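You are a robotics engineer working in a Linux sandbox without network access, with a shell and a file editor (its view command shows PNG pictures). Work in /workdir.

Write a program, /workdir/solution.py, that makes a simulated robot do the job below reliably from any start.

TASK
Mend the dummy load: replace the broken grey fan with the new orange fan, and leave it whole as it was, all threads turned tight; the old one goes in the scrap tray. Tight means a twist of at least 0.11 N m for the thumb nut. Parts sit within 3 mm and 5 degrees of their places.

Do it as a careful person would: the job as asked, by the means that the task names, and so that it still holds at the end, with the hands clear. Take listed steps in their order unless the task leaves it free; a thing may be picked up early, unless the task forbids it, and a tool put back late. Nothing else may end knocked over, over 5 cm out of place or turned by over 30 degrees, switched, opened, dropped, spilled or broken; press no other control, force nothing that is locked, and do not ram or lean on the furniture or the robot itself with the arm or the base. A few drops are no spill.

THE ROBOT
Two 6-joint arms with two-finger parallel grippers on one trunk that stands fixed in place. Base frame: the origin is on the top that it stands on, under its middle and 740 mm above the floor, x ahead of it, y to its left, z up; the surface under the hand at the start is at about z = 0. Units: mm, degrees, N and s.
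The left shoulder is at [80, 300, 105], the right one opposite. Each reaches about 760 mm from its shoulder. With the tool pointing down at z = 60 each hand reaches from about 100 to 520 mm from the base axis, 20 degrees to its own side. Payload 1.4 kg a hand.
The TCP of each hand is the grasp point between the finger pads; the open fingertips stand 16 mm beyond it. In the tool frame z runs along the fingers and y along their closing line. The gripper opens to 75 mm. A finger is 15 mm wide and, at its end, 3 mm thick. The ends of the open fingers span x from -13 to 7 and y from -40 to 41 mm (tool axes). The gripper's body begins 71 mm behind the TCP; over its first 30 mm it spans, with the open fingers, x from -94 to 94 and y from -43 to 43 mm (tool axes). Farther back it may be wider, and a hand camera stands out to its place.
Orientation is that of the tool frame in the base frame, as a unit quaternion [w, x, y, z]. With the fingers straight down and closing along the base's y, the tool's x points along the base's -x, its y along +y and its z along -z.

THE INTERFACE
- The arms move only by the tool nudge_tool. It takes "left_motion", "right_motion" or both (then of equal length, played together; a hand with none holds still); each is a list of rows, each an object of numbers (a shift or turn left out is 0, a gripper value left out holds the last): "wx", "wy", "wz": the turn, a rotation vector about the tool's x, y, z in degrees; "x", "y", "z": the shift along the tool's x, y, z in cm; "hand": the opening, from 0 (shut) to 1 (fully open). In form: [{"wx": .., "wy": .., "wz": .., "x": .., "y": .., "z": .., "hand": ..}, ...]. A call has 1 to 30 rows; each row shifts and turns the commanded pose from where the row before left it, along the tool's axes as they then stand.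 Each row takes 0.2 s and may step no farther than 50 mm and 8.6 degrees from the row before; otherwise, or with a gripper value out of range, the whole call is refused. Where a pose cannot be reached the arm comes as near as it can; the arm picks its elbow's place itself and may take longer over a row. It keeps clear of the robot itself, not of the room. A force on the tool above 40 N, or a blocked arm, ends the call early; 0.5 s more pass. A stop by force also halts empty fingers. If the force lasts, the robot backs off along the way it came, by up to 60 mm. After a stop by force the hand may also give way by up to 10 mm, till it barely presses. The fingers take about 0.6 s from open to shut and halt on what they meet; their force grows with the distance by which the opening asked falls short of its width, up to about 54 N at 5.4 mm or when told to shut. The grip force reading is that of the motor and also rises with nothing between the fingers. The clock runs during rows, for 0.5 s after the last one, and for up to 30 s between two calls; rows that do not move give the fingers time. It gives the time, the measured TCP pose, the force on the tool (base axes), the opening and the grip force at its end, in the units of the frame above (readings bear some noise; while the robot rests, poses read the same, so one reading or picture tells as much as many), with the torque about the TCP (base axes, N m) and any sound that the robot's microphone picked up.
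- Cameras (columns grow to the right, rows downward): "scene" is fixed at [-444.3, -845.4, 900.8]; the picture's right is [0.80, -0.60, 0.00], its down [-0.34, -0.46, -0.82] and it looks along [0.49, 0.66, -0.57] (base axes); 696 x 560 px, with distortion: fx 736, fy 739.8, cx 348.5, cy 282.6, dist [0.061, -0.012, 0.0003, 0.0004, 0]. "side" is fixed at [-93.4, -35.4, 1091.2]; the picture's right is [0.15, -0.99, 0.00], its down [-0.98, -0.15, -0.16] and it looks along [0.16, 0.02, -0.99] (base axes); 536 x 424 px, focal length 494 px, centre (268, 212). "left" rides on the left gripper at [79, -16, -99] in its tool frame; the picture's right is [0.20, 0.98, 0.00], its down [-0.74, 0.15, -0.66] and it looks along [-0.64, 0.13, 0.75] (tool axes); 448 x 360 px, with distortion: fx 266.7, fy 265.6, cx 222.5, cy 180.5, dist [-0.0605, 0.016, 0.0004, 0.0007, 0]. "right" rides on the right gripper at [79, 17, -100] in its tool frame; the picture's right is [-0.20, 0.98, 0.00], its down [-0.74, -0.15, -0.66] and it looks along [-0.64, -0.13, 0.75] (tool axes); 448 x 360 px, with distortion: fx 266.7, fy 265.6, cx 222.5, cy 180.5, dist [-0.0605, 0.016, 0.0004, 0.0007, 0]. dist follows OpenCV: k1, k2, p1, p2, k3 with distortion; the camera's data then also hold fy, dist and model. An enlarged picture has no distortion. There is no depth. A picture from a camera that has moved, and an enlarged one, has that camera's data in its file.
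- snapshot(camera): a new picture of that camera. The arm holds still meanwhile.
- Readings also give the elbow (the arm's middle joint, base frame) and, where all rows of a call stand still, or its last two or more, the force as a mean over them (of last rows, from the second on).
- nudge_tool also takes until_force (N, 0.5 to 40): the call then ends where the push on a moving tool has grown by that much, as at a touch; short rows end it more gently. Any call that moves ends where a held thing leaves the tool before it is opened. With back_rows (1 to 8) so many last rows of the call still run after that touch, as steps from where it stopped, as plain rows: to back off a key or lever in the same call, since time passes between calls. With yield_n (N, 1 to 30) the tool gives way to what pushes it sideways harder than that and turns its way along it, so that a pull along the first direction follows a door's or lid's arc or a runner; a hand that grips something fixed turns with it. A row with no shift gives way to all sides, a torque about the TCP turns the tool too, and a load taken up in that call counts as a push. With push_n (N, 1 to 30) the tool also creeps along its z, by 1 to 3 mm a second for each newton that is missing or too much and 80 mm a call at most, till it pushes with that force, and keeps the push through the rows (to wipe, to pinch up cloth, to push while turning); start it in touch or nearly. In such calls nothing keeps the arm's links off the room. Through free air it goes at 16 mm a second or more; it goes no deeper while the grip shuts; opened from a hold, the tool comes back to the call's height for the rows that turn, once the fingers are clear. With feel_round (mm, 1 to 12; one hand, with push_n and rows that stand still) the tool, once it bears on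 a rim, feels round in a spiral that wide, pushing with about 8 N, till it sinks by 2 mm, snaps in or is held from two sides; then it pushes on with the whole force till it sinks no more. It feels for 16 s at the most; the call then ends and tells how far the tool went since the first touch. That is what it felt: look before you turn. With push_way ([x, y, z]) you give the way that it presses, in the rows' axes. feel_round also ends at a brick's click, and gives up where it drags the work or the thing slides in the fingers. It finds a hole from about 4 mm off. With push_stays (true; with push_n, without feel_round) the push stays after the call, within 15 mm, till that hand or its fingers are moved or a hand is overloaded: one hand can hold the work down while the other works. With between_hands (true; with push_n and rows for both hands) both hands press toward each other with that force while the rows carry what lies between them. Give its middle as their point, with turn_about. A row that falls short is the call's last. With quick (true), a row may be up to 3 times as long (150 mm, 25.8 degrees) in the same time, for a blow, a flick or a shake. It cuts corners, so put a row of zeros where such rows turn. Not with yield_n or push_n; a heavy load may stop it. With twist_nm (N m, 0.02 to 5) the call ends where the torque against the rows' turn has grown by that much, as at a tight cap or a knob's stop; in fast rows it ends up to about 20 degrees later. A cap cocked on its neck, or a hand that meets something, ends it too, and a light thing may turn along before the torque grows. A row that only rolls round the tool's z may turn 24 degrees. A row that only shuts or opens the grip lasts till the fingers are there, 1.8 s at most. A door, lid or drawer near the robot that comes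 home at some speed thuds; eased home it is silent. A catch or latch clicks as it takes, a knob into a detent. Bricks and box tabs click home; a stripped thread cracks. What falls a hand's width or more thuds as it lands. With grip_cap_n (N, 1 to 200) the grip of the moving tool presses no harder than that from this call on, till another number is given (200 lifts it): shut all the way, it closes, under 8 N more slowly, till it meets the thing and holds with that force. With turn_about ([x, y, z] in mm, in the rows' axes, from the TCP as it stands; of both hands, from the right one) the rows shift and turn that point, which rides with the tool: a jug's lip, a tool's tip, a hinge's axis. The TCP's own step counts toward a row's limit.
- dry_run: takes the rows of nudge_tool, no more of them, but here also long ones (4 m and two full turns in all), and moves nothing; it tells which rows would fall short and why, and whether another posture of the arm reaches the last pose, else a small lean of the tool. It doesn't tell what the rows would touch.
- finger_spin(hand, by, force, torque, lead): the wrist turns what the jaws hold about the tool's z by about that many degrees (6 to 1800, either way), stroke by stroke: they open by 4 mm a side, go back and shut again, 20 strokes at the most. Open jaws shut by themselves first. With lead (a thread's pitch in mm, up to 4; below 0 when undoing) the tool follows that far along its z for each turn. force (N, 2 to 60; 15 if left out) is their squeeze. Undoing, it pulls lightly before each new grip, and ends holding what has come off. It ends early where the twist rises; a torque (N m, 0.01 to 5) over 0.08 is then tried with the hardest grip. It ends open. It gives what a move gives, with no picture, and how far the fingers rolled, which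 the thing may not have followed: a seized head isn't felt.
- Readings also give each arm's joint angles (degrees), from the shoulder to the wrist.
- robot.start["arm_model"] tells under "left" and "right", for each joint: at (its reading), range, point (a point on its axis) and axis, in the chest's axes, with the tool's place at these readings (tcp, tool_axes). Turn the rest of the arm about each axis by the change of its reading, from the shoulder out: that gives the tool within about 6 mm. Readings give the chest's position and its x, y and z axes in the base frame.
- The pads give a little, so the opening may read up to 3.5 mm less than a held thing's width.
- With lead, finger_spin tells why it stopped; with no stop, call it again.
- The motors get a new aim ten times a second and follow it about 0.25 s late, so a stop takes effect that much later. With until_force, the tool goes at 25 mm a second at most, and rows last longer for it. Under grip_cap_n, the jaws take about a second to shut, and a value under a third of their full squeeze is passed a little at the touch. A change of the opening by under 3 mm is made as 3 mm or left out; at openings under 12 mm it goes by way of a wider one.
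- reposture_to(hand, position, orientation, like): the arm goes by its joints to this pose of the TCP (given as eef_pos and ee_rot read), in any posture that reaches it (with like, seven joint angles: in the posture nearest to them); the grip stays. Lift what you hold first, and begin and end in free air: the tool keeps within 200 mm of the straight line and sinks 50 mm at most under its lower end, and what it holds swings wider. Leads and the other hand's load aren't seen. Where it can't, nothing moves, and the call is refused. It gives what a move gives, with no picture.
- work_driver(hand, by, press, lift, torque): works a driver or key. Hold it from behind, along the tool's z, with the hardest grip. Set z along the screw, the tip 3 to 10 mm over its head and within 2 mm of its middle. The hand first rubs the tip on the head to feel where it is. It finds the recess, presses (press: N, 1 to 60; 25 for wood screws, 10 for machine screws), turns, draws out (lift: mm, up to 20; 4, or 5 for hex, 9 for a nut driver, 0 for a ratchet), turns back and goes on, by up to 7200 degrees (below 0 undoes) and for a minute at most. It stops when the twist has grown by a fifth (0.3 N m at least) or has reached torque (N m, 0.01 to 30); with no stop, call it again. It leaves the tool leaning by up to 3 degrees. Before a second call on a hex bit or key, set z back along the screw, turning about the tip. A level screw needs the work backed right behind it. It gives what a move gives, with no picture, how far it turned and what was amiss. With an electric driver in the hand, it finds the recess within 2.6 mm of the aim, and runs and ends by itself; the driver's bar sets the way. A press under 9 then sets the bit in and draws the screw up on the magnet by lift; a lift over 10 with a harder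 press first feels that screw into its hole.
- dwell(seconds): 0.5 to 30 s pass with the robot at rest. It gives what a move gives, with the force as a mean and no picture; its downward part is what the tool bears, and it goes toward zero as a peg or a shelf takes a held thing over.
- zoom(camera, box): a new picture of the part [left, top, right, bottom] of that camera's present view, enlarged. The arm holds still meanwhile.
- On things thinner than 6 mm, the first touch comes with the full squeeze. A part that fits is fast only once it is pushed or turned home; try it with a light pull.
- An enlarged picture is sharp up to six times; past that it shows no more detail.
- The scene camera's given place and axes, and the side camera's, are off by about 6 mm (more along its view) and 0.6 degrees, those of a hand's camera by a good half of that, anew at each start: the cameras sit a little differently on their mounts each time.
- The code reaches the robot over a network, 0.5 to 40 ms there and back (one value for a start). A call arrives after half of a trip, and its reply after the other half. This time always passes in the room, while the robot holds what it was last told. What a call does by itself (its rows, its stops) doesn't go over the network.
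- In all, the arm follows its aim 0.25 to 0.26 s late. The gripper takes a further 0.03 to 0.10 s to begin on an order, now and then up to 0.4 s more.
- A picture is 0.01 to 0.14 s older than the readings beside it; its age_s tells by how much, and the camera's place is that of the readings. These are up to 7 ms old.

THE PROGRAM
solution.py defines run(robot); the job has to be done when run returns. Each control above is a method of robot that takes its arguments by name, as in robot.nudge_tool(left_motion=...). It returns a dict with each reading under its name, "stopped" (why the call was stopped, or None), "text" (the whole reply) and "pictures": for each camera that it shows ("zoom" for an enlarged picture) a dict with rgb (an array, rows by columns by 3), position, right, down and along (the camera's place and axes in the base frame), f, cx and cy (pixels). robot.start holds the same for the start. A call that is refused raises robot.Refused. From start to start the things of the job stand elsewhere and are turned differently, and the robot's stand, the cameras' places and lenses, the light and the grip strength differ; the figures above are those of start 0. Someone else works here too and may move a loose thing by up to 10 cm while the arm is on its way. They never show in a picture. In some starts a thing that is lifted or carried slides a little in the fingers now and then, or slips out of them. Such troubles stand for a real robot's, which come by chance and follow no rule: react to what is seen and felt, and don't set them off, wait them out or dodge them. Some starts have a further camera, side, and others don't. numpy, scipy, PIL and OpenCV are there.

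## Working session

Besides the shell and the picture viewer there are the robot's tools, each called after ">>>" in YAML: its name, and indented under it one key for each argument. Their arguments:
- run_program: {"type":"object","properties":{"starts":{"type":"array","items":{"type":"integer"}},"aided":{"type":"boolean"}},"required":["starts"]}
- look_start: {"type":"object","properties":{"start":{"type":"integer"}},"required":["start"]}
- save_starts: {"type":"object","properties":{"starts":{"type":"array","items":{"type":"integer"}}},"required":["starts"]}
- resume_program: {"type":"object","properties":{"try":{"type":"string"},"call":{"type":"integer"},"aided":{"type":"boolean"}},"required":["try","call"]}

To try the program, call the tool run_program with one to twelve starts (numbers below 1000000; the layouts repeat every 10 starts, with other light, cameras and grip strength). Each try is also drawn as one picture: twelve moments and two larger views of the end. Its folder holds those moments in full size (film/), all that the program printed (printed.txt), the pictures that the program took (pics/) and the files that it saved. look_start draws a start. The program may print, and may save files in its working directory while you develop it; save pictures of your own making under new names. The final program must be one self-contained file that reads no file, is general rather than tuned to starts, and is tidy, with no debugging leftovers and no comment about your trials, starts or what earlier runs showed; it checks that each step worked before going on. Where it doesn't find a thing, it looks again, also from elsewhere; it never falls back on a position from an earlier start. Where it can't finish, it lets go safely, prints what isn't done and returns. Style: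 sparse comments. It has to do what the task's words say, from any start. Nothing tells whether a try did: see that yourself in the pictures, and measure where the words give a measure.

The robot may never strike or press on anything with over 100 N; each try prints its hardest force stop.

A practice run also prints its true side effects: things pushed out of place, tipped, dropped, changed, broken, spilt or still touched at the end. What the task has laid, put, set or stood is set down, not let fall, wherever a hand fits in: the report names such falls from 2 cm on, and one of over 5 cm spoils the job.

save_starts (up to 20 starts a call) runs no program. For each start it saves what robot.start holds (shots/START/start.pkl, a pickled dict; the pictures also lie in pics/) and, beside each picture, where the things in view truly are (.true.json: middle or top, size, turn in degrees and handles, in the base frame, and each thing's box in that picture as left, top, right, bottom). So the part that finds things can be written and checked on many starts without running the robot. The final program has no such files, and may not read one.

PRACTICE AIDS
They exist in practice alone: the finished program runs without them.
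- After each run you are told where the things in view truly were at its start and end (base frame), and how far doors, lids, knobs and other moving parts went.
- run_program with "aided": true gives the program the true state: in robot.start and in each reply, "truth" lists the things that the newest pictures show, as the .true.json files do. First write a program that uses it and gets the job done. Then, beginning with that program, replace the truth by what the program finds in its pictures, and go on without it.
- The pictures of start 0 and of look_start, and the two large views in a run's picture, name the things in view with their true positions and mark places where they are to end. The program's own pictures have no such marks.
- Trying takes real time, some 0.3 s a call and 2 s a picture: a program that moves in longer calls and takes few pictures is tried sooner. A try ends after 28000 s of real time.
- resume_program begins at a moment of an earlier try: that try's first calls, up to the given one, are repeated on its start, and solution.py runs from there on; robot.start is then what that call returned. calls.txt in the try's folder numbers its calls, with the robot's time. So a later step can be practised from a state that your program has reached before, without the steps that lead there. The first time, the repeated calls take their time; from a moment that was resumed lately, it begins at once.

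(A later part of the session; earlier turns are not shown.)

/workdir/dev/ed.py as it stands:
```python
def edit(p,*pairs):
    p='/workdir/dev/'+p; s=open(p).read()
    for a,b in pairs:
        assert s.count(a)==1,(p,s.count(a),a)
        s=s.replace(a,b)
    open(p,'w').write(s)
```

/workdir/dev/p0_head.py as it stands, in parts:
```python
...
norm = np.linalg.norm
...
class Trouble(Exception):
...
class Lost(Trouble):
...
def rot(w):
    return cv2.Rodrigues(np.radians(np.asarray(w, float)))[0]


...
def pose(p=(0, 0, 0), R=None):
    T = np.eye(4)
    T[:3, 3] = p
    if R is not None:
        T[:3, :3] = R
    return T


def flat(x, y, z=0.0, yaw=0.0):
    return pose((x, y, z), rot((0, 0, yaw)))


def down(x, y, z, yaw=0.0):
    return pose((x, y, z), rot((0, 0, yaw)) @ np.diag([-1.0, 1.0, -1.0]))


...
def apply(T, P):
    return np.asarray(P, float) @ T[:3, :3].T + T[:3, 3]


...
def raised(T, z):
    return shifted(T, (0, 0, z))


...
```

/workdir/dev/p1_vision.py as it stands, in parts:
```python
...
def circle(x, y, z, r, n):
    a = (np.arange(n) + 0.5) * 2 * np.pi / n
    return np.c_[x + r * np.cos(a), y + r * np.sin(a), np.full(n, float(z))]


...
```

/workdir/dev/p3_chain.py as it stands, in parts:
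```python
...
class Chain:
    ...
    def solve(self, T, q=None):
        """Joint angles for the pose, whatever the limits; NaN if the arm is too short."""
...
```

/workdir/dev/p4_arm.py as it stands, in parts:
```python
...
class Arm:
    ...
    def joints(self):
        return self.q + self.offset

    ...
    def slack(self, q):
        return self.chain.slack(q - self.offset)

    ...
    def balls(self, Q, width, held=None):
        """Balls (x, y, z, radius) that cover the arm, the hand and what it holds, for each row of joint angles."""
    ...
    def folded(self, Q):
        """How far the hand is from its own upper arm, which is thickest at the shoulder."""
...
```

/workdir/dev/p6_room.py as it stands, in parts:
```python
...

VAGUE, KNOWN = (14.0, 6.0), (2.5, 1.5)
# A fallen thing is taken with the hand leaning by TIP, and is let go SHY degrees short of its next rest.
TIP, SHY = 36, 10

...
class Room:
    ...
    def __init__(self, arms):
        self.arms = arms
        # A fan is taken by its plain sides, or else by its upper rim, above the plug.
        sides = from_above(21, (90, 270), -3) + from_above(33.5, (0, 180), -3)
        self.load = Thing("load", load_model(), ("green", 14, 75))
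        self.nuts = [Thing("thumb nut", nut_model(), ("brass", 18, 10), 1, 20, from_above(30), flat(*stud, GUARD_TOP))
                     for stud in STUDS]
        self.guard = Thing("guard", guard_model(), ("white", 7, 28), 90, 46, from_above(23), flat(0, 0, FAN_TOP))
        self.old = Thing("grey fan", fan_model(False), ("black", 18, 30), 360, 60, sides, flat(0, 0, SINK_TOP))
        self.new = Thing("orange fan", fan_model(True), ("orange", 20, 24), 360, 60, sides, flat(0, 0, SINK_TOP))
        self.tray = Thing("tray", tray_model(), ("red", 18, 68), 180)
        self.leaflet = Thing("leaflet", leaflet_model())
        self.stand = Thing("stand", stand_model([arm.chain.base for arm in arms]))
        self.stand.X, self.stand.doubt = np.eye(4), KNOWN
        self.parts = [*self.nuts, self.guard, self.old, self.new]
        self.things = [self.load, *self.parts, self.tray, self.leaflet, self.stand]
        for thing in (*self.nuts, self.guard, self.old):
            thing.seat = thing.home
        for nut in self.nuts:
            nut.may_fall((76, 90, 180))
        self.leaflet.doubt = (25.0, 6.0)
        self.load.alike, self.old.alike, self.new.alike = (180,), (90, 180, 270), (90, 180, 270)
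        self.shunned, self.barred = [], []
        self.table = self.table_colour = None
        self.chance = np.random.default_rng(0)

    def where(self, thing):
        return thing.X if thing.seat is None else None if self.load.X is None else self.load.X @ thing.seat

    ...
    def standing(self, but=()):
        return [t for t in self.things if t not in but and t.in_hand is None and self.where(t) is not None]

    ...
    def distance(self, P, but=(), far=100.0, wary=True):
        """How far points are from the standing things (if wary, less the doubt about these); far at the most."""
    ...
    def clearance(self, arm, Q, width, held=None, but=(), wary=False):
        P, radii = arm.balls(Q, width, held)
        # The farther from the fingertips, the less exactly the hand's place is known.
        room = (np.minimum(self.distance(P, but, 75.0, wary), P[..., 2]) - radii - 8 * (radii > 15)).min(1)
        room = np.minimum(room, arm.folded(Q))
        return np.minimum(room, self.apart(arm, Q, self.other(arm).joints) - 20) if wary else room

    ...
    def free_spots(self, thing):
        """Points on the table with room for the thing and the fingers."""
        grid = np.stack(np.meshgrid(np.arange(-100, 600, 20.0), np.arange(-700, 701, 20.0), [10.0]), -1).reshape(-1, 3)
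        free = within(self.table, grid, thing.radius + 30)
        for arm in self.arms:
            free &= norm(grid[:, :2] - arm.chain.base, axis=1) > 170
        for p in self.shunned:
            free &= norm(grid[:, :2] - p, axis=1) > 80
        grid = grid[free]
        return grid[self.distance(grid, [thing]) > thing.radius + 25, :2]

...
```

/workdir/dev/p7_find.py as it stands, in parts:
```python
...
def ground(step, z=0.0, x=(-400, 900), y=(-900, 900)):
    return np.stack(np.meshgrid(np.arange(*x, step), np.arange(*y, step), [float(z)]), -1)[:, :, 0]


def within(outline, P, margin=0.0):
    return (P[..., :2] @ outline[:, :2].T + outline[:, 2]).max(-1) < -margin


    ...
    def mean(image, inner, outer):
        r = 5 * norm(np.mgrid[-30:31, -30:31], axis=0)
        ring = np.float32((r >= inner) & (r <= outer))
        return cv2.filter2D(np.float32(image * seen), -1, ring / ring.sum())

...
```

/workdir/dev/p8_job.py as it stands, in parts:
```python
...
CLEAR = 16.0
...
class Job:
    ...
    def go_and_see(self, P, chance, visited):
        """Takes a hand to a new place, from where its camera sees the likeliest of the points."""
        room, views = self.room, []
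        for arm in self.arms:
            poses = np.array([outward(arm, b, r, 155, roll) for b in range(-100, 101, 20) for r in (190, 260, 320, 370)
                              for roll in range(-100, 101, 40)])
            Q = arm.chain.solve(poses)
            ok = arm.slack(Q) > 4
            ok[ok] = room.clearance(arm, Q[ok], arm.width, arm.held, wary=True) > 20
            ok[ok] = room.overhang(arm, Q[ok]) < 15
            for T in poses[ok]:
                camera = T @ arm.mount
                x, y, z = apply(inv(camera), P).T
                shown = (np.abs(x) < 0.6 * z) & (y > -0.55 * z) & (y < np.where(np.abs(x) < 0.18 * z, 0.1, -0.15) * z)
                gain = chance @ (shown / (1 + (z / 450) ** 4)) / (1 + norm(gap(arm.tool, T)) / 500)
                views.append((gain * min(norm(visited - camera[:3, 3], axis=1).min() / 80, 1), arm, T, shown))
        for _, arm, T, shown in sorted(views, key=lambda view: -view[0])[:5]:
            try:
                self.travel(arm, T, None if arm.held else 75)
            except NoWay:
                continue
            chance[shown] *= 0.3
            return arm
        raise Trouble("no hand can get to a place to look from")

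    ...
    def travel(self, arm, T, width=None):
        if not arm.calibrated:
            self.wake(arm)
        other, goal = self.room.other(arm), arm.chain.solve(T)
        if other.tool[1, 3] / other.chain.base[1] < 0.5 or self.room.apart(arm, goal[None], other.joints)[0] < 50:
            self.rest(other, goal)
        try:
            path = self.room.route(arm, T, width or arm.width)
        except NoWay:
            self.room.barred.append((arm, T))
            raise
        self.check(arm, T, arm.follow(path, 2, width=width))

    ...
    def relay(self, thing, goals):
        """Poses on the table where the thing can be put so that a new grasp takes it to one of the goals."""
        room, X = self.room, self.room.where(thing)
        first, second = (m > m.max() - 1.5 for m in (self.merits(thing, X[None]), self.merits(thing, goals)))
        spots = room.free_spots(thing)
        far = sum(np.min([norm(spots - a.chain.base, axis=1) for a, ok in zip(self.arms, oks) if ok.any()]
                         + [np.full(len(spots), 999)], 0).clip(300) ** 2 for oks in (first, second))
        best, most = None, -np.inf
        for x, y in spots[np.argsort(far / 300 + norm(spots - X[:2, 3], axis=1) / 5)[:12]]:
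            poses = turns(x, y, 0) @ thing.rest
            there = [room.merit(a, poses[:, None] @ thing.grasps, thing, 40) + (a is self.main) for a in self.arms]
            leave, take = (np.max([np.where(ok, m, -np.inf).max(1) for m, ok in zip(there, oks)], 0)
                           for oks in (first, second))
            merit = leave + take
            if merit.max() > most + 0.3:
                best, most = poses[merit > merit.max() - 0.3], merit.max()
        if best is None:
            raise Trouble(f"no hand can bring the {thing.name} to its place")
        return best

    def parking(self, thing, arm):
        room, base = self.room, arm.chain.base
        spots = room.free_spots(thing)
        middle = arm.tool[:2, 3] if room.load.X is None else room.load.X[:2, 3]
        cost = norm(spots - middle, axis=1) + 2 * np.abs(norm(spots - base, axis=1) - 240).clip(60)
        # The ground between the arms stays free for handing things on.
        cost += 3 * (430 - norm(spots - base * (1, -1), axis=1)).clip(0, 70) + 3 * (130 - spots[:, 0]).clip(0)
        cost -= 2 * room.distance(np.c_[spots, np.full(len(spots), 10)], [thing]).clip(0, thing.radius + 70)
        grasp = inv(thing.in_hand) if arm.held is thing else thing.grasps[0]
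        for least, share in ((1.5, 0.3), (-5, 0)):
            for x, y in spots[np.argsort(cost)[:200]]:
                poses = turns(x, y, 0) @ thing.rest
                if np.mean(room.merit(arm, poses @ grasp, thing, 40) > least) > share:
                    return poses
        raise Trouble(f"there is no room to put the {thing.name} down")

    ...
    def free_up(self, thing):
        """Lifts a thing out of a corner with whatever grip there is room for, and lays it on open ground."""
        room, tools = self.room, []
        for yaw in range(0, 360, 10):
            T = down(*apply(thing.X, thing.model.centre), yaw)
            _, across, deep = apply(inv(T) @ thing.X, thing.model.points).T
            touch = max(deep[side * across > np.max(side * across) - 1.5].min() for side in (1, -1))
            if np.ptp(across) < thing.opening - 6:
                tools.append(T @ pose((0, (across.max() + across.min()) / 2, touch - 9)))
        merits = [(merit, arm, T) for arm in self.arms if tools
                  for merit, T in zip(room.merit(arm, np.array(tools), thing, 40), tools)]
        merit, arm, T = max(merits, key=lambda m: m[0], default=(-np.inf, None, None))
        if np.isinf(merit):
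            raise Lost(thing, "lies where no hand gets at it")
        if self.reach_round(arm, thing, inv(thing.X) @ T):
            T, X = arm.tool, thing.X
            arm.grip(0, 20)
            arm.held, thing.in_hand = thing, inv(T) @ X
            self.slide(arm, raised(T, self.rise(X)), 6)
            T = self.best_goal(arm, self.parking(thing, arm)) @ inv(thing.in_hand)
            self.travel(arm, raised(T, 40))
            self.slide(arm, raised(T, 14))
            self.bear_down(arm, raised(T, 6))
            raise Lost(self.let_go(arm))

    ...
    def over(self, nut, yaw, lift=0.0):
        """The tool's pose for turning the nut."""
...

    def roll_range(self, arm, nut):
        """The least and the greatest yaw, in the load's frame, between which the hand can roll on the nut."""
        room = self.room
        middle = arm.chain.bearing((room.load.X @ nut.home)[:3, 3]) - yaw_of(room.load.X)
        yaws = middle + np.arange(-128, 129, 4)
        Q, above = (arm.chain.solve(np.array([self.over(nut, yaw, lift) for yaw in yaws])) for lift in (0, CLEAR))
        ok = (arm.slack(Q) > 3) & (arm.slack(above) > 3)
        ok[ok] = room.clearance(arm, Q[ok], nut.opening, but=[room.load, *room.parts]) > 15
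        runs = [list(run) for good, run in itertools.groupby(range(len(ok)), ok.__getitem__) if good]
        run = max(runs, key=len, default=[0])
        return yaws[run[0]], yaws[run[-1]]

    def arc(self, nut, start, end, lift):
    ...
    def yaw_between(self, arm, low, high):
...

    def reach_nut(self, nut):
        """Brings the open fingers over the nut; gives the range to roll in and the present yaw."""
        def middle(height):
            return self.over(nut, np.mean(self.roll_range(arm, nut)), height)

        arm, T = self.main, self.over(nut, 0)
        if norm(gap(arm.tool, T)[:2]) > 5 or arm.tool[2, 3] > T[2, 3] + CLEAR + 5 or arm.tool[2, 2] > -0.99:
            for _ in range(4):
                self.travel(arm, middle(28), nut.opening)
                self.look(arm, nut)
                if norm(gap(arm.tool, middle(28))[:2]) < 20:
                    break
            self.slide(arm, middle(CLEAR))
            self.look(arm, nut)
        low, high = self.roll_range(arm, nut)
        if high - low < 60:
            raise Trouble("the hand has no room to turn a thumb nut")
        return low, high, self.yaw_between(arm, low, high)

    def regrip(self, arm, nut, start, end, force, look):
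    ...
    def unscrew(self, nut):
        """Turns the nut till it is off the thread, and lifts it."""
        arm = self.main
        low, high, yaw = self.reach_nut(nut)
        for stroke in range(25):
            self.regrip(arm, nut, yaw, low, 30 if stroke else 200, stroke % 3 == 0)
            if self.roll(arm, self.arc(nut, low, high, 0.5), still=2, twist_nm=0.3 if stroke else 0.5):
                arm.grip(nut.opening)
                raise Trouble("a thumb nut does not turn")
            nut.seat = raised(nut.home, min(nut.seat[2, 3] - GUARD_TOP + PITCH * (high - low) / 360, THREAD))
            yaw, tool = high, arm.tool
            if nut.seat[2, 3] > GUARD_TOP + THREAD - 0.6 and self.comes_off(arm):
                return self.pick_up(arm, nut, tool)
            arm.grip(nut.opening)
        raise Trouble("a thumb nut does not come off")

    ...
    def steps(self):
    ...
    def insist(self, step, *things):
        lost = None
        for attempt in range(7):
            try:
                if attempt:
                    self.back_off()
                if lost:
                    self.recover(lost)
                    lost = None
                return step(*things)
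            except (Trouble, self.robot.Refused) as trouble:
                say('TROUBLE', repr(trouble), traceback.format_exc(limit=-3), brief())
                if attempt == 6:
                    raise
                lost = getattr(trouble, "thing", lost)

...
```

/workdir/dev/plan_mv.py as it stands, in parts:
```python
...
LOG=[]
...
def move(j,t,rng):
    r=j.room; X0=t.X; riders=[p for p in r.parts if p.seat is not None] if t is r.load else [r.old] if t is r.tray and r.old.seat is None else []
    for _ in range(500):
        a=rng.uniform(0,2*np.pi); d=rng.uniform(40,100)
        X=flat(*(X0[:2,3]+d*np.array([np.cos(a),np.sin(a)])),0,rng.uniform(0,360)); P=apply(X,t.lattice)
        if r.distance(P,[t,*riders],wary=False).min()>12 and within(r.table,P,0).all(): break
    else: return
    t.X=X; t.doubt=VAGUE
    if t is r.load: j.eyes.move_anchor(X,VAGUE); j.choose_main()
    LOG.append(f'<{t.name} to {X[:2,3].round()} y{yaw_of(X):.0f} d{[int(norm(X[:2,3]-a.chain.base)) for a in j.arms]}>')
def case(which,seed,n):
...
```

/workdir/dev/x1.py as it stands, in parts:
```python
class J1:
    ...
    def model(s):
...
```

```bash
cd /workdir; sed '/^if __name__/,$d' dev/plan_mv.py > dev/mvlib.py; cat dev/mvlib.py > /tmp/dbg.py; cat >> /tmp/dbg.py <<'E'
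def why(j,t,leans=(0,25,-25,40,-40)):
    r=j.room
    for a in j.arms:
        if norm(t.X[:2,3]-a.chain.base)>450: continue
        for z,yaws in ((21,(90,270)),(33.5,(0,180))):
            for yaw in yaws:
                row=[]
                for lean in leans:
                    T=t.X@flat(0,0,0,yaw)@down(-3,0,z)@pose(R=rot((0,lean,0))); Q=a.chain.solve(np.array([T,raised(T,40)]))
                    sl=a.slack(Q).min()
                    if sl<3: row.append(f'{lean}: slack {sl:.0f}'); continue
                    P,rad=a.balls(Q,75); room=(np.minimum(r.distance(P,[t],75.,False),P[...,2])-rad-8*(rad>15)).min()
                    row.append(f'{lean}: room {room:.0f} fold {a.folded(Q).min():.0f}'+('  OK' if room>.5 and a.folded(Q).min()>.5 else ''))
                print('  ',a.side[0],z,yaw,' | '.join(row))
for seed,n in ((1,7),(2,6),(5,2),(5,6),(7,0),(7,7)):
    j,t,when,rng=case('new',seed,n)
    for k,(name,f,thing) in enumerate(j.steps()[1:5]): j.insist(f,thing)
    LOG.clear(); move(j,t,rng); print(LOG); why(j,t)
E
dev/mk /tmp/dbg.py 2>&1 | cut -c1-200; grep -h "^load 1 0\|^load 4 0\|^load 8 7" /tmp/plan_a.txt | cut -c1-400
```

```text
['<orange fan to [57. 79.] y150 d[220, 379]>']
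   l 21 90 0: room -37 fold 30 | 25: room -68 fold 53 | -25: room -23 fold 4 | 40: slack -2 | -40: room -23 fold -2
   l 21 270 0: slack -26 | 25: slack -13 | -25: slack -38 | 40: slack -5 | -40: slack -45
   l 33.5 0 0: room -19 fold 42 | 25: room -19 fold 39 | -25: slack -11 | 40: room -14 fold 44 | -40: slack -24
   l 33.5 180 0: room -19 fold 76 | 25: room -10 fold 88 | -25: room -19 fold 64 | 40: room -5 fold 90 | -40: room -19 fold 59
   r 21 90 0: slack -28 | 25: slack -23 | -25: slack -36 | 40: slack -24 | -40: slack -42
   r 21 270 0: room -53 fold 151 | 25: slack -19 | -25: room -46 fold 171 | 40: slack -90 | -40: room -46 fold 158
   r 33.5 0 0: room -19 fold 164 | 25: slack -4 | -25: room -19 fold 171 | 40: slack -20 | -40: room -16 fold 177
   r 33.5 180 0: slack 3 | 25: room -10 fold 169 | -25: slack -10 | 40: room -5 fold 171 | -40: slack -19
['<orange fan to [ 165. -254.] y116 d[563, 114]>']
   r 21 90 0: slack -59 | 25: slack -36 | -25: slack -61 | 40: slack -70 | -40: slack -61
   r 21 270 0: room 5 fold -65 | 25: room 5 fold -13 | -25: room -21 fold -75 | 40: room 0 fold -1 | -40: room -50 fold -72
   r 33.5 0 0: room -10 fold -37 | 25: room -29 fold -35 | -25: room -1 fold -37 | 40: room -30 fold -32 | -40: slack -14
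   r 33.5 180 0: room 2 fold -37 | 25: room 10 fold -33 | -25: room -8 fold -37 | 40: room 14 fold -30 | -40: slack -11
['<orange fan to [168. 313.] y168 d[109, 622]>']
   l 21 90 0: room -11 fold -51 | 25: room -19 fold -47 | -25: slack -9 | 40: room -20 fold -42 | -40: slack -27
   l 21 270 0: room 1 fold -40 | 25: room 5 fold -27 | -25: room -4 fold -48 | 40: room -6 fold -18 | -40: slack 1
   l 33.5 0 0: slack -32 | 25: slack -1 | -25: slack -49 | 40: slack -4 | -40: slack -53
   l 33.5 180 0: room 16 fold -55 | 25: room 16 fold -21 | -25: room -16 fold -53 | 40: room 15 fold -8 | -40: room -44 fold -63
['<orange fan to [ 190. -274.] y117 d[588, 132]>']
   r 21 90 0: slack -40 | 25: slack -5 | -25: slack -51 | 40: slack 2 | -40: slack -54
   r 21 270 0: room 5 fold -57 | 25: room 3 fold -2 | -25: room -21 fold -65 | 40: room -13 fold 6 | -40: room -55 fold -65
   r 33.5 0 0: room 2 fold -25 | 25: room -19 fold -25 | -25: slack -3 | 40: room -21 fold -22 | -40: slack -21
   r 33.5 180 0: room 17 fold -17 | 25: room 17 fold -8 | -25: room 13 fold -24 | 40: room 18 fold -2 | -40: room 7 fold -25
['<orange fan to [  63. -142.] y94 d[441, 158]>']
   l 21 90 0: room -17 fold 163 | 25: room -47 fold 162 | -25: room -14 fold 164 | 40: slack 0 | -40: room -14 fold 165
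   l 21 270 0: room -15 fold 163 | 25: room -14 fold 165 | -25: room -16 fold 163 | 40: room -13 fold 165 | -40: slack -0
   l 33.5 0 0: slack -58 | 25: slack -58 | -25: slack -90 | 40: slack -58 | -40: slack -90
   l 33.5 180 0: slack -2 | 25: slack -90 | -25: room -28 fold 171 | 40: slack -90 | -40: room -44 fold 171
   r 21 90 0: room -17 fold 3 | 25: room -18 fold 5 | -25: room -14 fold 4 | 40: room -17 fold 7 | -40: slack -9
   r 21 270 0: room -15 fold 4 | 25: room -14 fold 10 | -25: room -16 fold 2 | 40: room -13 fold 14 | -40: slack 1
   r 33.5 0 0: room 0 fold -30 | 25: room -32 fold 17 | -25: room -9 fold -77 | 40: slack 0 | -40: room -42 fold -87
   r 33.5 180 0: slack -55 | 25: slack -48 | -25: slack -58 | 40: slack -34 | -40: slack -59
['<orange fan to [ 71. 140.] y-79 d[160, 440]>']
   l 21 90 0: room -18 fold 4 | 25: room -17 fold 6 | -25: room -14 fold 6 | 40: room -19 fold 8 | -40: slack -11
   l 21 270 0: room -12 fold 6 | 25: room -10 fold 13 | -25: room -16 fold 4 | 40: room -6 fold 17 | -40: room -19 fold 5
   l 33.5 0 0: room 0 fold -21 | 25: room -13 fold 23 | -25: room -10 fold -54 | 40: slack -0 | -40: room -43 fold -60
   l 33.5 180 0: slack -52 | 25: slack -42 | -25: slack -56 | 40: slack -25 | -40: slack -58
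   r 21 90 0: room -18 fold 163 | 25: slack -2 | -25: room -14 fold 167 | 40: slack -17 | -40: room -23 fold 171
   r 21 270 0: room -12 fold 164 | 25: room -49 fold 168 | -25: slack 1 | 40: room -78 fold 172 | -40: slack -12
   r 33.5 0 0: slack -48 | 25: slack -47 | -25: slack -90 | 40: slack -48 | -40: slack -90
   r 33.5 180 0: slack -1 | 25: slack -90 | -25: room -3 fold 171 | 40: slack -90 | -40: room -0 fold 172
load 1 0 <load to [247.  93.] y-76 d[279, 434]> !Lost('the thumb nut lies where no hand g FAIL fit and tighten thumb nut 1: the thumb nut lies where no hand gets at it
load 4 0 <load to [219. 100.] y9 d[255, 430]> !Lost('the thumb nut lies where no hand g FAIL fit and tighten thumb nut 1: the thumb nut lies where no hand gets at it
load 8 7 <load to [226. 243.] y-89 d[175, 567]> l:orang^f41 (o73) (c2) l:guardf130 (o73) (o37) l:thumbf45 (o36) (o20) (c8) s175 l:thumbf46 (o60) (o61) (c8) s174 !Trouble('the hand has no room to turn a  FAIL fit and tighten thumb nut 2: the hand has no room to turn a thumb nut
```

```bash
cd /workdir/dev; python3 - <<'E'
from ed import edit
edit('p8_job.py',
('''        ok[ok] = room.clearance(arm, Q[ok], nut.opening, but=[room.load, *room.parts]) > 15
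        runs = [list(run) for good, run in itertools.groupby(range(len(ok)), ok.__getitem__) if good]
        run = max(runs, key=len, default=[0])
        return yaws[run[0]], yaws[run[-1]]
''','''        clear = np.where(ok, room.clearance(arm, np.nan_to_num(Q), nut.opening, but=[room.load, *room.parts]), 0)
        for margin in (15, 8, 3):
            runs = [list(run) for good, run in itertools.groupby(range(len(ok)), lambda i: clear[i] > margin) if good]
            run = max(runs, key=len, default=[0])
            if yaws[run[-1]] - yaws[run[0]] > 100:
                break
        return yaws[run[0]], yaws[run[-1]]
'''),
('''        """Brings the open fingers over the nut; gives the range to roll in and the present yaw."""
        def middle(height):
            return self.over(nut, np.mean(self.roll_range(arm, nut)), height)

        arm, T = self.main, self.over(nut, 0)
''','''        """Brings the open fingers over the nut; gives the arm, the range to roll in and the present yaw."""
        def middle(height):
            T = self.over(nut, np.mean(self.roll_range(arm, nut)), height)
            return T if height <= CLEAR or arm.slack(arm.chain.solve(T)) > 2 else middle(height - 4)

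        arm = self.main = max(self.arms, key=lambda a: np.ptp(self.roll_range(a, nut)) + 150 * (a is self.main))
        T = self.over(nut, 0)
'''),
('''        return low, high, self.yaw_between(arm, low, high)
''','''        return arm, low, high, self.yaw_between(arm, low, high)
'''),
('''        arm = self.main
        low, high, yaw = self.reach_nut(nut)
        for stroke in range(25):
''','''        arm, low, high, yaw = self.reach_nut(nut)
        for stroke in range(int(6000 / (high - low))):
'''),
('''        arm = self.main
        low, high, yaw = self.reach_nut(nut)
        tight = 0
        for stroke in range(30):
''','''        arm, low, high, yaw = self.reach_nut(nut)
        tight = 0
        for stroke in range(int(7200 / (high - low))):
'''))
s=open('plan_mv.py').read()
s=s.replace("P=apply(X,t.lattice)\n","P=apply(X,np.array(list(itertools.product(*np.linspace(t.lattice[0],t.lattice[-1],12).T))))\n")
open('plan_mv.py','w').write(s)
E
cd /workdir; (timeout 570 dev/mk dev/plan_mv.py load 1 2 3 4 5 6 7 8 > /tmp/plan_a.txt 2>&1 &  timeout 570 dev/mk dev/plan_mv.py load 9 10 11 12 13 14 15 16 > /tmp/plan_b.txt 2>&1; wait); wc -l /tmp/plan_a.txt /tmp/plan_b.txt; grep -h  'FAIL\|Error' /tmp/plan_a.txt /tmp/plan_b.txt | sed 's/>.*FAIL/> FAIL/' | cut -c1-220
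```

```text
   80 /tmp/plan_a.txt
   80 /tmp/plan_b.txt
  160 total
load 9 5 <load to [431. 313.] y-33 d[371, 716]> FAIL fit and tighten thumb nut 1: the hand has no room to turn a thumb nut
load 10 8 <load to [203. -85.] y151 d[410, 258]> FAIL put the grey fan in the tray: no hand can bring the grey fan to its place
load 16 3 <load to [416. 354.] y-6 d[359, 744]> FAIL fit and tighten thumb nut 1: the hand has no room to turn a thumb nut
```

```bash
cd /workdir; grep -h "^load 10 8" /tmp/plan_b.txt | cut -c1-400; (timeout 570 dev/mk dev/plan_mv.py tray 1 2 3 4 5 6 7 8 9 10 > /tmp/plan_a.txt 2>&1 & (timeout 280 dev/mk dev/plan_mv.py guard 1 2 3 4 5 6;  timeout 280 dev/mk dev/plan_mv.py nut 1 2 3 4 5 6) > /tmp/plan_b.txt 2>&1; wait); wc -l /tmp/plan_a.txt /tmp/plan_b.txt; grep -h  'FAIL\|Error' /tmp/plan_a.txt /tmp/plan_b.txt | cut -c1-260
```

```text
load 10 8 <load to [203. -85.] y151 d[410, 258]> @239,-339 r:guardf70 @339,-359 !Trouble('no hand can bring the grey fan  FAIL put the grey fan in the tray: no hand can bring the grey fan to its place
   98 /tmp/plan_a.txt
   98 /tmp/plan_b.txt
  196 total
guard 3 0 <guard to [356. 313.] y-160 d[296, 680]> !Lost('the guard lies where no hand gets  FAIL fit the guard: the guard lies where no hand gets at it
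guard 4 6 <guard to [ 407. -393.] y176 d[775, 359]> r:guardf147 !NoWay('the arm finds no free way') r:guard/f169 !NoWay('the arm finds no free way') !Lost('the guard lies where no hand gets  FAIL fit the guard: the guard lies where no hand gets at it
guard 5 0 <guard to [428. 317.] y148 d[368, 718]> !Lost('the guard lies where no hand gets  FAIL fit the guard: the guard lies where no hand gets at it
nut 2 9 <thumb nut to [314. 265.] y-87 d[256, 619]> !Lost('the thumb nut lies where no hand g FAIL fit and tighten thumb nut 1: the thumb nut lies where no hand gets at it
nut 3 8 <thumb nut to [ 173. -267.] y-179 d[578, 117]> r:thumb/f13 !NoWay('the arm finds no free way') !Lost('the thumb nut lies where no hand g FAIL fit and tighten thumb nut 1: the thumb nut lies where no hand gets at it
nut 5 8 <thumb nut to [ 298. -216.] y-97 d[568, 252]> !NoWay('the arm finds no free way') !Lost('the thumb nut lies where no hand g FAIL fit and tighten thumb nut 1: the thumb nut lies where no hand gets at it
```

```bash
cd /workdir; sed '/^if __name__/,$d' dev/plan_mv.py > dev/mvlib.py; cat dev/mvlib.py > /tmp/dbg.py; cat >> /tmp/dbg.py <<'E'
VERB=True
def draw(j,title):
    r=j.room; im=np.full((620,620,3),255,np.uint8)
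    px=lambda P:np.int32(np.c_[310-P[:,1]*.45,420-P[:,0]*.45])
    G=ground(10).reshape(-1,3); 
    for p in px(G[within(r.table,G)]): cv2.circle(im,tuple(map(int,p)),3,(225,225,190),-1)
    for t in r.standing():
        for s in t.model.solids:
            cv2.polylines(im,[cv2.convexHull(px(apply(r.where(t),s.points)))],True,(0,0,200) if t in r.parts else (0,0,0),1)
    for p in px(np.c_[r.free_spots(r.old),r.free_spots(r.old)[:,0]]): cv2.circle(im,tuple(map(int,p)),1,(0,160,0),-1)
    for a in j.arms:
        P,rad=a.balls(a.joints[None],a.width)
        for p,q in zip(px(P[0]),rad): cv2.circle(im,tuple(map(int,p)),int(q*.45),(200,150,150),1)
    cv2.putText(im,title,(5,20),0,.6,(0,0,0),1); return im
ims=[]
for which,seed,n in (('load',10,8),('guard',3,0),('guard',4,6),('nut',2,9),('nut',3,8),('nut',5,8)):
    j,t,when,rng=case(which,seed,n)
    try:
        for k,(name,f,thing) in enumerate(j.steps()[1:]):
            if k==when: LOG.clear(); move(j,t,rng)
            j.insist(f,thing)
    except Trouble as e: print(which,seed,n,' '.join(LOG)[:520])
    ims.append(draw(j,f'{which} {seed} {n}'))
cv2.imwrite('v/mv.png',np.vstack([np.hstack(ims[:3]),np.hstack(ims[3:])]))
E
dev/mk /tmp/dbg.py 2>&1 | cut -c1-200
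```

```text
load 10 8 <load to [203. -85.] y151 d[410, 258]> @239,-339 r:guardf70 @339,-359 !Trouble('no hand can bring the grey fan  !Trouble('no hand can bring the grey fan  !Trouble('no hand can bring the grey
guard 3 0 <guard to [356. 313.] y-160 d[296, 680]> !Lost('the guard lies where no hand gets  !Lost('the guard lies where no hand gets  !Lost('the guard lies where no hand gets  !Lost('the guard lies w
guard 4 6 <guard to [ 407. -393.] y176 d[775, 359]> r:guardf147 
   from [173. -22.  91.] [orange fan 6 ball 18 all 2 q [ 76.   8. 103.  68.  90. -75.]]
   to [ 407. -393.   63.] [leaflet -6 ball 16 all 0 q [-17.  30.  81.  69.  90.  17.]]
 !NoWay('the arm finds no free way') r:guard/f169 
   from [173. -22. 126.] [load 28 ball 1 all 22 q [ 76.   8.  96.  76.  90. -75.]]
   to [ 407. -393.   63.] [leaflet 9 ball 48 all 1 q [-33.  18. 106.  56.  65.  91.]]
 !NoWay('the arm finds no free way') !Lost('the guard lies where no ha
nut 2 9 <thumb nut to [314. 265.] y-87 d[256, 619]> !Lost('the thumb nut lies where no hand g !Lost('the thumb nut lies where no hand g !Lost('the thumb nut lies where no hand g !Lost('the thumb nut l
nut 3 8 <thumb nut to [ 173. -267.] y-179 d[578, 117]> r:thumb/f13 
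   from [ 184. -133.  118.] [guard 14 ball 19 all 14 q [ 52.  -4. 110.  74.  90.   7.]]
   to [ 173. -267.   70.] [leaflet 23 ball 61 all 2 q [ -6.  -3. 129.  76.  80.  21.]]
 !NoWay('the arm finds no free way') !Lost('the thumb nut lies where no hand g !Lost('the thumb nut lies where no hand g !Lost('the thumb nut lies where no hand g !Lost('the thumb nut lies where no ha
nut 5 8 <thumb nut to [ 298. -216.] y-97 d[568, 252]> 
   from [ 184. -133.  118.] [guard 14 ball 19 all 14 q [ 52.  -4. 110.  74.  90.   7.]]
   to [ 298. -216.   73.] [leaflet 2 ball 19 all 3 q [  29.   -6.  122.   64.   90. -101.]]
 !NoWay('the arm finds no free way') !Lost('the thumb nut lies where no hand g !Lost('the thumb nut lies where no hand g !Lost('the thumb nut lies where no hand g !Lost('the thumb nut lies where no ha
```

View /workdir/v/mv.png

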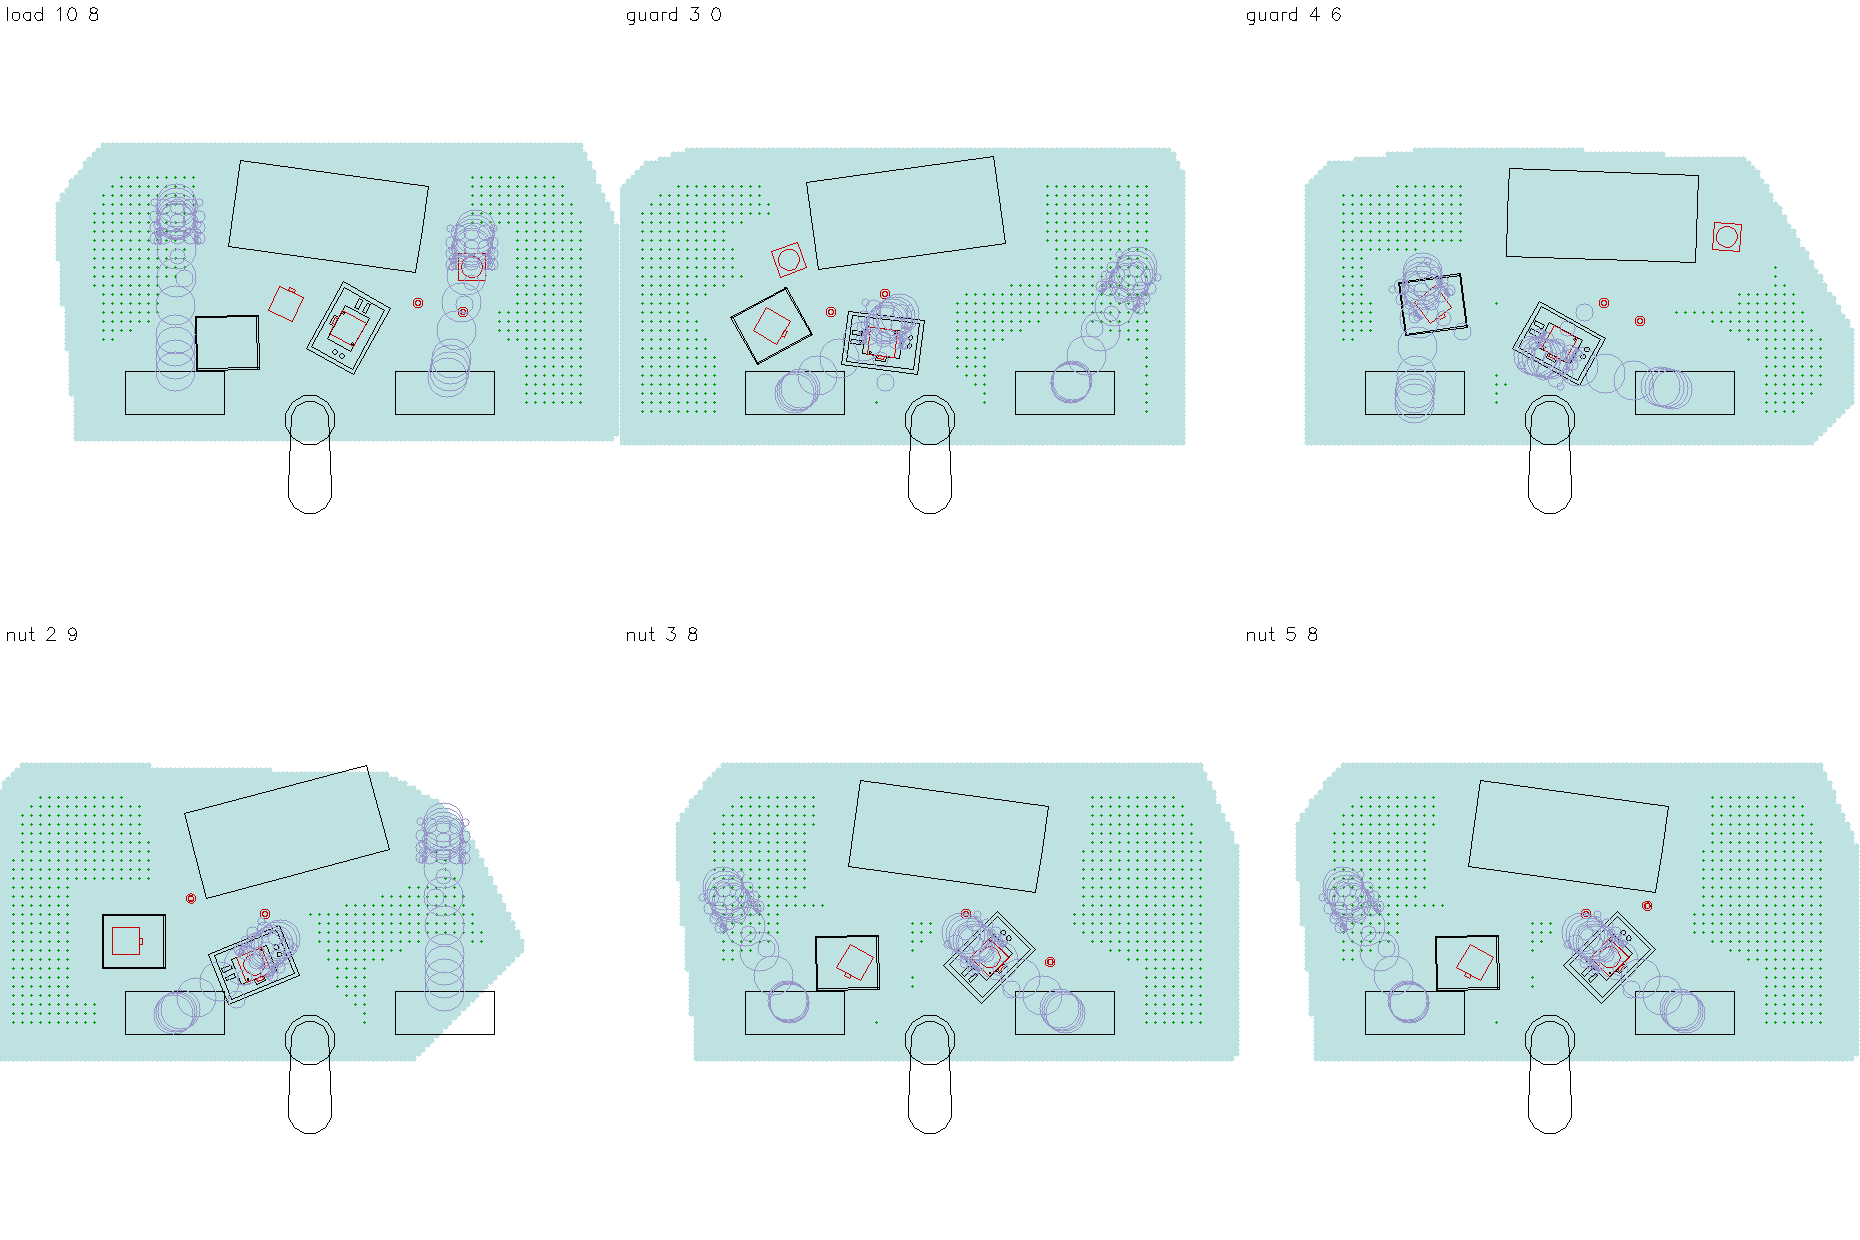

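```bash
cd /workdir/dev; python3 - <<'E'
from ed import edit
edit('p6_room.py',
('''        self.leaflet.doubt = (25.0, 6.0)
''',''),
('''        self.shunned, self.barred = [], []
''','''        self.shunned = []
        self.keep_off(MARGIN)
'''),
('''VAGUE, KNOWN = (14.0, 6.0), (2.5, 1.5)
''','''VAGUE, KNOWN = (14.0, 6.0), (2.5, 1.5)
MARGIN = 25.0
'''),
('''    def where(self, thing):
''','''    def keep_off(self, margin):
        """Sets the room that is left round the leaflet and round what is put down."""
        self.margin, self.leaflet.doubt, self.barred = margin, (margin, VAGUE[1]), []

    def make_do(self):
        """Lessens that margin, if it can still be lessened."""
        if self.margin < 10:
            return False
        self.keep_off(self.margin - 10)
        return True

    def bar(self, arm, T):
        self.barred.append((arm, T))
        if len(self.barred) > 1:
            self.make_do()

    def where(self, thing):
'''),
("> thing.radius + 25, :2]","> thing.radius + self.margin, :2]"))
edit('p8_job.py',
('''        except NoWay:
            self.room.barred.append((arm, T))
''','''        except NoWay:
            self.room.bar(arm, T)
'''),
('''            self.room.barred.append((arm, T))
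            raise NoWay''','''            self.room.bar(arm, T)
            raise NoWay'''),
('''        if best is None:
            raise Trouble(f"no hand can bring''','''        if best is None and room.make_do():
            return self.relay(thing, goals)
        if best is None:
            raise Trouble(f"no hand can bring'''),
('''        if np.isinf(merit):
            raise Lost(thing, "lies where no hand gets at it")
        if self.reach_round''','''        if np.isinf(merit) and not room.make_do():
            raise Lost(thing, "lies where no hand gets at it")
        if np.isfinite(merit) and self.reach_round'''),
('''        lost = None
        for attempt in range(7):''','''        lost = None
        self.room.keep_off(MARGIN)
        for attempt in range(9):'''),
("if attempt == 6:","if attempt == 8:"),
('''        cost -= 2 * room.distance(np.c_[spots, np.full(len(spots), 10)], [thing]).clip(0, thing.radius + 70)
''','''        points = np.c_[spots, np.full(len(spots), 10)]
        cost -= 2 * room.distance(points, [thing]).clip(0, thing.radius + 70)
        cost -= 1.5 * room.distance(points, [room.load, room.tray, *room.parts], 130.0)
'''))
E
cd /workdir; (timeout 570 dev/mk dev/plan_mv.py guard 1 2 3 4 5 6 7 8 > /tmp/plan_a.txt 2>&1 & (timeout 100 dev/mk dev/plan.py 0; timeout 100 dev/mk dev/plan_mv.py load 10;  timeout 360 dev/mk dev/plan_mv.py nut 1 2 3 4 5 6) > /tmp/plan_b.txt 2>&1; wait); wc -l /tmp/plan_a.txt /tmp/plan_b.txt; head -10 /tmp/plan_b.txt | cut -c1-230; grep -h  'FAIL\|Error' /tmp/plan_a.txt /tmp/plan_b.txt | cut -c1-260
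```

```text
   80 /tmp/plan_a.txt
   80 /tmp/plan_b.txt
  160 total
0 0 6s main=l [240, 248] (c-12) @280,99 @239,220 l:guardf50 @359,419 l:grey f83 (c4) @207,349 r:orang/^f18 @122,-61 l:orangf153 rest:r267,-419 l:guardf124 l:thumbf124 (c8) s203 l:thumbf45 (c8) s175 rest:l267,419 rest:r267,-419
0 1 10s main=l [240, 248] (c8) @219,179 @259,120 l:guardf72 @239,499 l:grey f101 (c4) @237,304 l:orang/^f174 @97,500 l:orang^f47 l:guardf82 l:thumbf50 (c8) s174 l:thumbf74 (c8) s188 rest:l267,419
0 2 5s main=l [240, 240] @279,120 @219,140 l:guardf115 @239,399 r:grey f130 (c4) @285,-204 l:orangf36 l:guardf45 l:thumbf96 (c8) s174 l:thumbf84 (c8) s195 rest:l267,419 rest:r267,-420
0 3 6s main=l [240, 248] (o52) @240,220 (o52) (o20) @279,440 l:guardf91 @259,120 l:grey f93 (c4) @428,535 l:orangf134 @138,22 l:orang^f129 l:guardf82 l:thumbf52 (o42) (o42) (c8) s195 l:thumbf66 (c8) s188 (o18) rest:l285,382
0 4 4s main=l [248, 240] (o29) @259,460 @319,439 l:guardf83 rest:r237,-268 (o24) @159,-79 l:grey f119 (o49) (c4) @431,502 l:orang^f68 (o25) (o23) l:guardf148 rest:r237,-268 (o24) (o22) l:thumbf61 (c8) s188 l:thumbf102 (o29) (c8) s
0 5 4s main=l [240, 240] @299,479 @240,400 l:guardf80 @479,300 l:grey f82 (c4) @483,502 l:orang^f102 (c7) l:guardf165 l:thumbf103 (c8) s202 l:thumbf46 (c8) s189 rest:l285,382
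0 6 4s main=r [240, 240] @219,-200 @219,-139 r:guardf96 @279,-459 l:grey f161 (c4) @253,258 r:orangf44 r:guardf76 r:thumbf46 (c8) s175 r:thumbf45 (c8) s195 rest:l268,419 rest:r268,-419
0 7 4s main=l [240, 248] @239,379 (o21) @219,140 l:guardf75 @219,-19 l:grey f76 (c4) @363,488 l:orang^f41 l:guardf135 l:thumbf46 (c8) s202 l:thumbf45 (c8) s188 (o18) rest:l267,419
0 8 5s main=r [248, 248] (c-21) @240,-359 @339,-379 r:guardf47 @239,-480 r:grey f37 rest:l267,419 (c4) @169,167 r:orangf166 r:guardf71 r:thumbf48 (c8) s181 r:thumbf107 (c8) s196 rest:r267,-419
0 9 8s main=l [248, 248] (c-27) @259,200 @280,100 l:guardf59 @360,380 l:grey f52 (c8) @218,407 l:orangf165 l:guardf112 l:thumbf77 (c8) s195 l:thumbf125 (c8) s182 rest:l267,419
guard 1 2 <guard to [163. 354.] y107 d[116, 662]> !Lost('the guard lies where no hand gets  FAIL fit the guard: the guard lies where no hand gets at it
guard 1 9 <guard to [406. 309.] y119 d[346, 700]> !Lost('the guard lies where no hand gets  FAIL fit the guard: the guard lies where no hand gets at it
nut 1 1 <thumb nut to [165. 247.] y-147 d[117, 557]> !Lost('the thumb nut lies where no hand g FAIL fit and tighten thumb nut 1: the thumb nut lies where no hand gets at it
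nut 3 3 <thumb nut to [163. 264.] y99 d[109, 573]> l:thumb/f3 !NoWay('the arm finds no free way') l:thumb/f3 !NoWay('the arm finds no free way') l:thumb/f3 !NoWay('the arm finds no free way') !Lost('the thumb nut lies where no hand g FAIL fit and tighten thumb
nut 6 7 <thumb nut to [177. 303.] y4 d[117, 614]> l:thumb/f12 !NoWay('the arm finds no free way') l:thumb/f12 !NoWay('the arm finds no free way') l:thumb/f12 !NoWay('the arm finds no free way') !Lost('the thumb nut lies where no hand g FAIL fit and tighten thu
```

```bash
cd /workdir/dev; python3 - <<'E'
from ed import edit
edit('p8_job.py',("2 * np.abs(norm(spots - base, axis=1) - 240).clip(60)","3 * np.abs(norm(spots - base, axis=1) - 265).clip(35)"))
E
cd /workdir; (timeout 570 dev/mk dev/plan_mv.py guard 1 2 3 4 5 6 7 8 > /tmp/plan_a.txt 2>&1 & (timeout 100 dev/mk dev/plan.py 0; timeout 460 dev/mk dev/plan_mv.py nut 1 2 3 4 5 6 7) > /tmp/plan_b.txt 2>&1; wait); wc -l /tmp/plan_a.txt /tmp/plan_b.txt; head -10 /tmp/plan_b.txt | cut -c1-230; grep -h  'FAIL\|Error' /tmp/plan_a.txt /tmp/plan_b.txt | cut -c1-260
```

```text
   80 /tmp/plan_a.txt
   80 /tmp/plan_b.txt
  160 total
0 0 5s main=l [240, 248] (c-12) @280,99 @339,399 l:guardf50 @179,539 l:grey f83 (c4) @207,349 r:orang/^f18 @122,-61 l:orangf153 rest:r267,-419 l:guardf72 l:thumbf124 (c8) s203 l:thumbf109 (c8) s175 rest:l267,419 rest:r267,-419
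0 1 9s main=l [240, 248] (c8) @239,159 @280,100 l:guardf72 @239,499 l:grey f101 (c4) @237,304 l:orang/^f174 @97,500 l:orang^f47 l:guardf82 l:thumbf72 (c8) s174 l:thumbf124 (c8) s188 rest:l267,419
0 2 4s main=l [240, 240] @279,120 @219,140 l:guardf115 @259,399 r:grey f130 (c4) @285,-204 l:orangf36 l:guardf64 l:thumbf96 (c8) s174 l:thumbf84 (c8) s195 rest:l267,419 rest:r267,-420
0 3 5s main=l [240, 248] @279,440 (o20) @260,120 l:guardf91 @460,380 l:grey f93 (c4) @428,535 l:orangf134 @138,22 l:orang^f129 l:guardf166 l:thumbf66 (c8) s195 l:thumbf83 (c8) s188 (o18) rest:l285,382
0 4 4s main=l [248, 240] (o29) @259,460 @319,439 l:guardf83 rest:r237,-268 (o24) @159,-79 l:grey f119 (o49) (c4) @431,502 l:orang^f68 (o25) (o23) l:guardf148 rest:r237,-268 (o24) (o22) l:thumbf61 (c8) s188 l:thumbf102 (o29) (c8) s
0 5 4s main=l [240, 240] @299,479 @240,440 l:guardf80 @459,259 l:grey f82 (c4) @483,502 l:orang^f102 (c7) l:guardf165 l:thumbf103 (c8) s202 l:thumbf48 (c8) s189 rest:l285,382
0 6 4s main=r [240, 240] @239,-140 @259,-80 r:guardf96 @279,-459 l:grey f161 (c4) @253,258 r:orangf44 r:guardf76 r:thumbf92 (c8) s175 r:thumbf101 (c8) s195 rest:l268,419 rest:r268,-419
0 7 4s main=l [240, 248] @219,120 (o20) (c8) @259,419 l:guardf75 @219,-19 l:grey f76 (c4) @363,488 l:orang^f41 l:guardf135 l:thumbf45 (c8) s202 l:thumbf46 (c8) s188 (o18) rest:l267,419
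0 8 4s main=r [248, 248] (c-21) @279,-379 @239,-459 r:guardf47 @360,-380 r:grey f37 rest:l267,419 (c4) @169,167 r:orangf166 r:guardf111 r:thumbf48 (c8) s181 r:thumbf45 (c8) s196 rest:r267,-419
0 9 7s main=l [248, 248] (c-27) @259,200 @280,100 l:guardf59 @360,380 l:grey f52 (c8) @218,407 l:orangf165 l:guardf112 l:thumbf77 (c8) s195 l:thumbf125 (c8) s182 rest:l267,419
guard 1 9 <guard to [406. 309.] y119 d[346, 700]> !Lost('the guard lies where no hand gets  FAIL fit the guard: the guard lies where no hand gets at it
```

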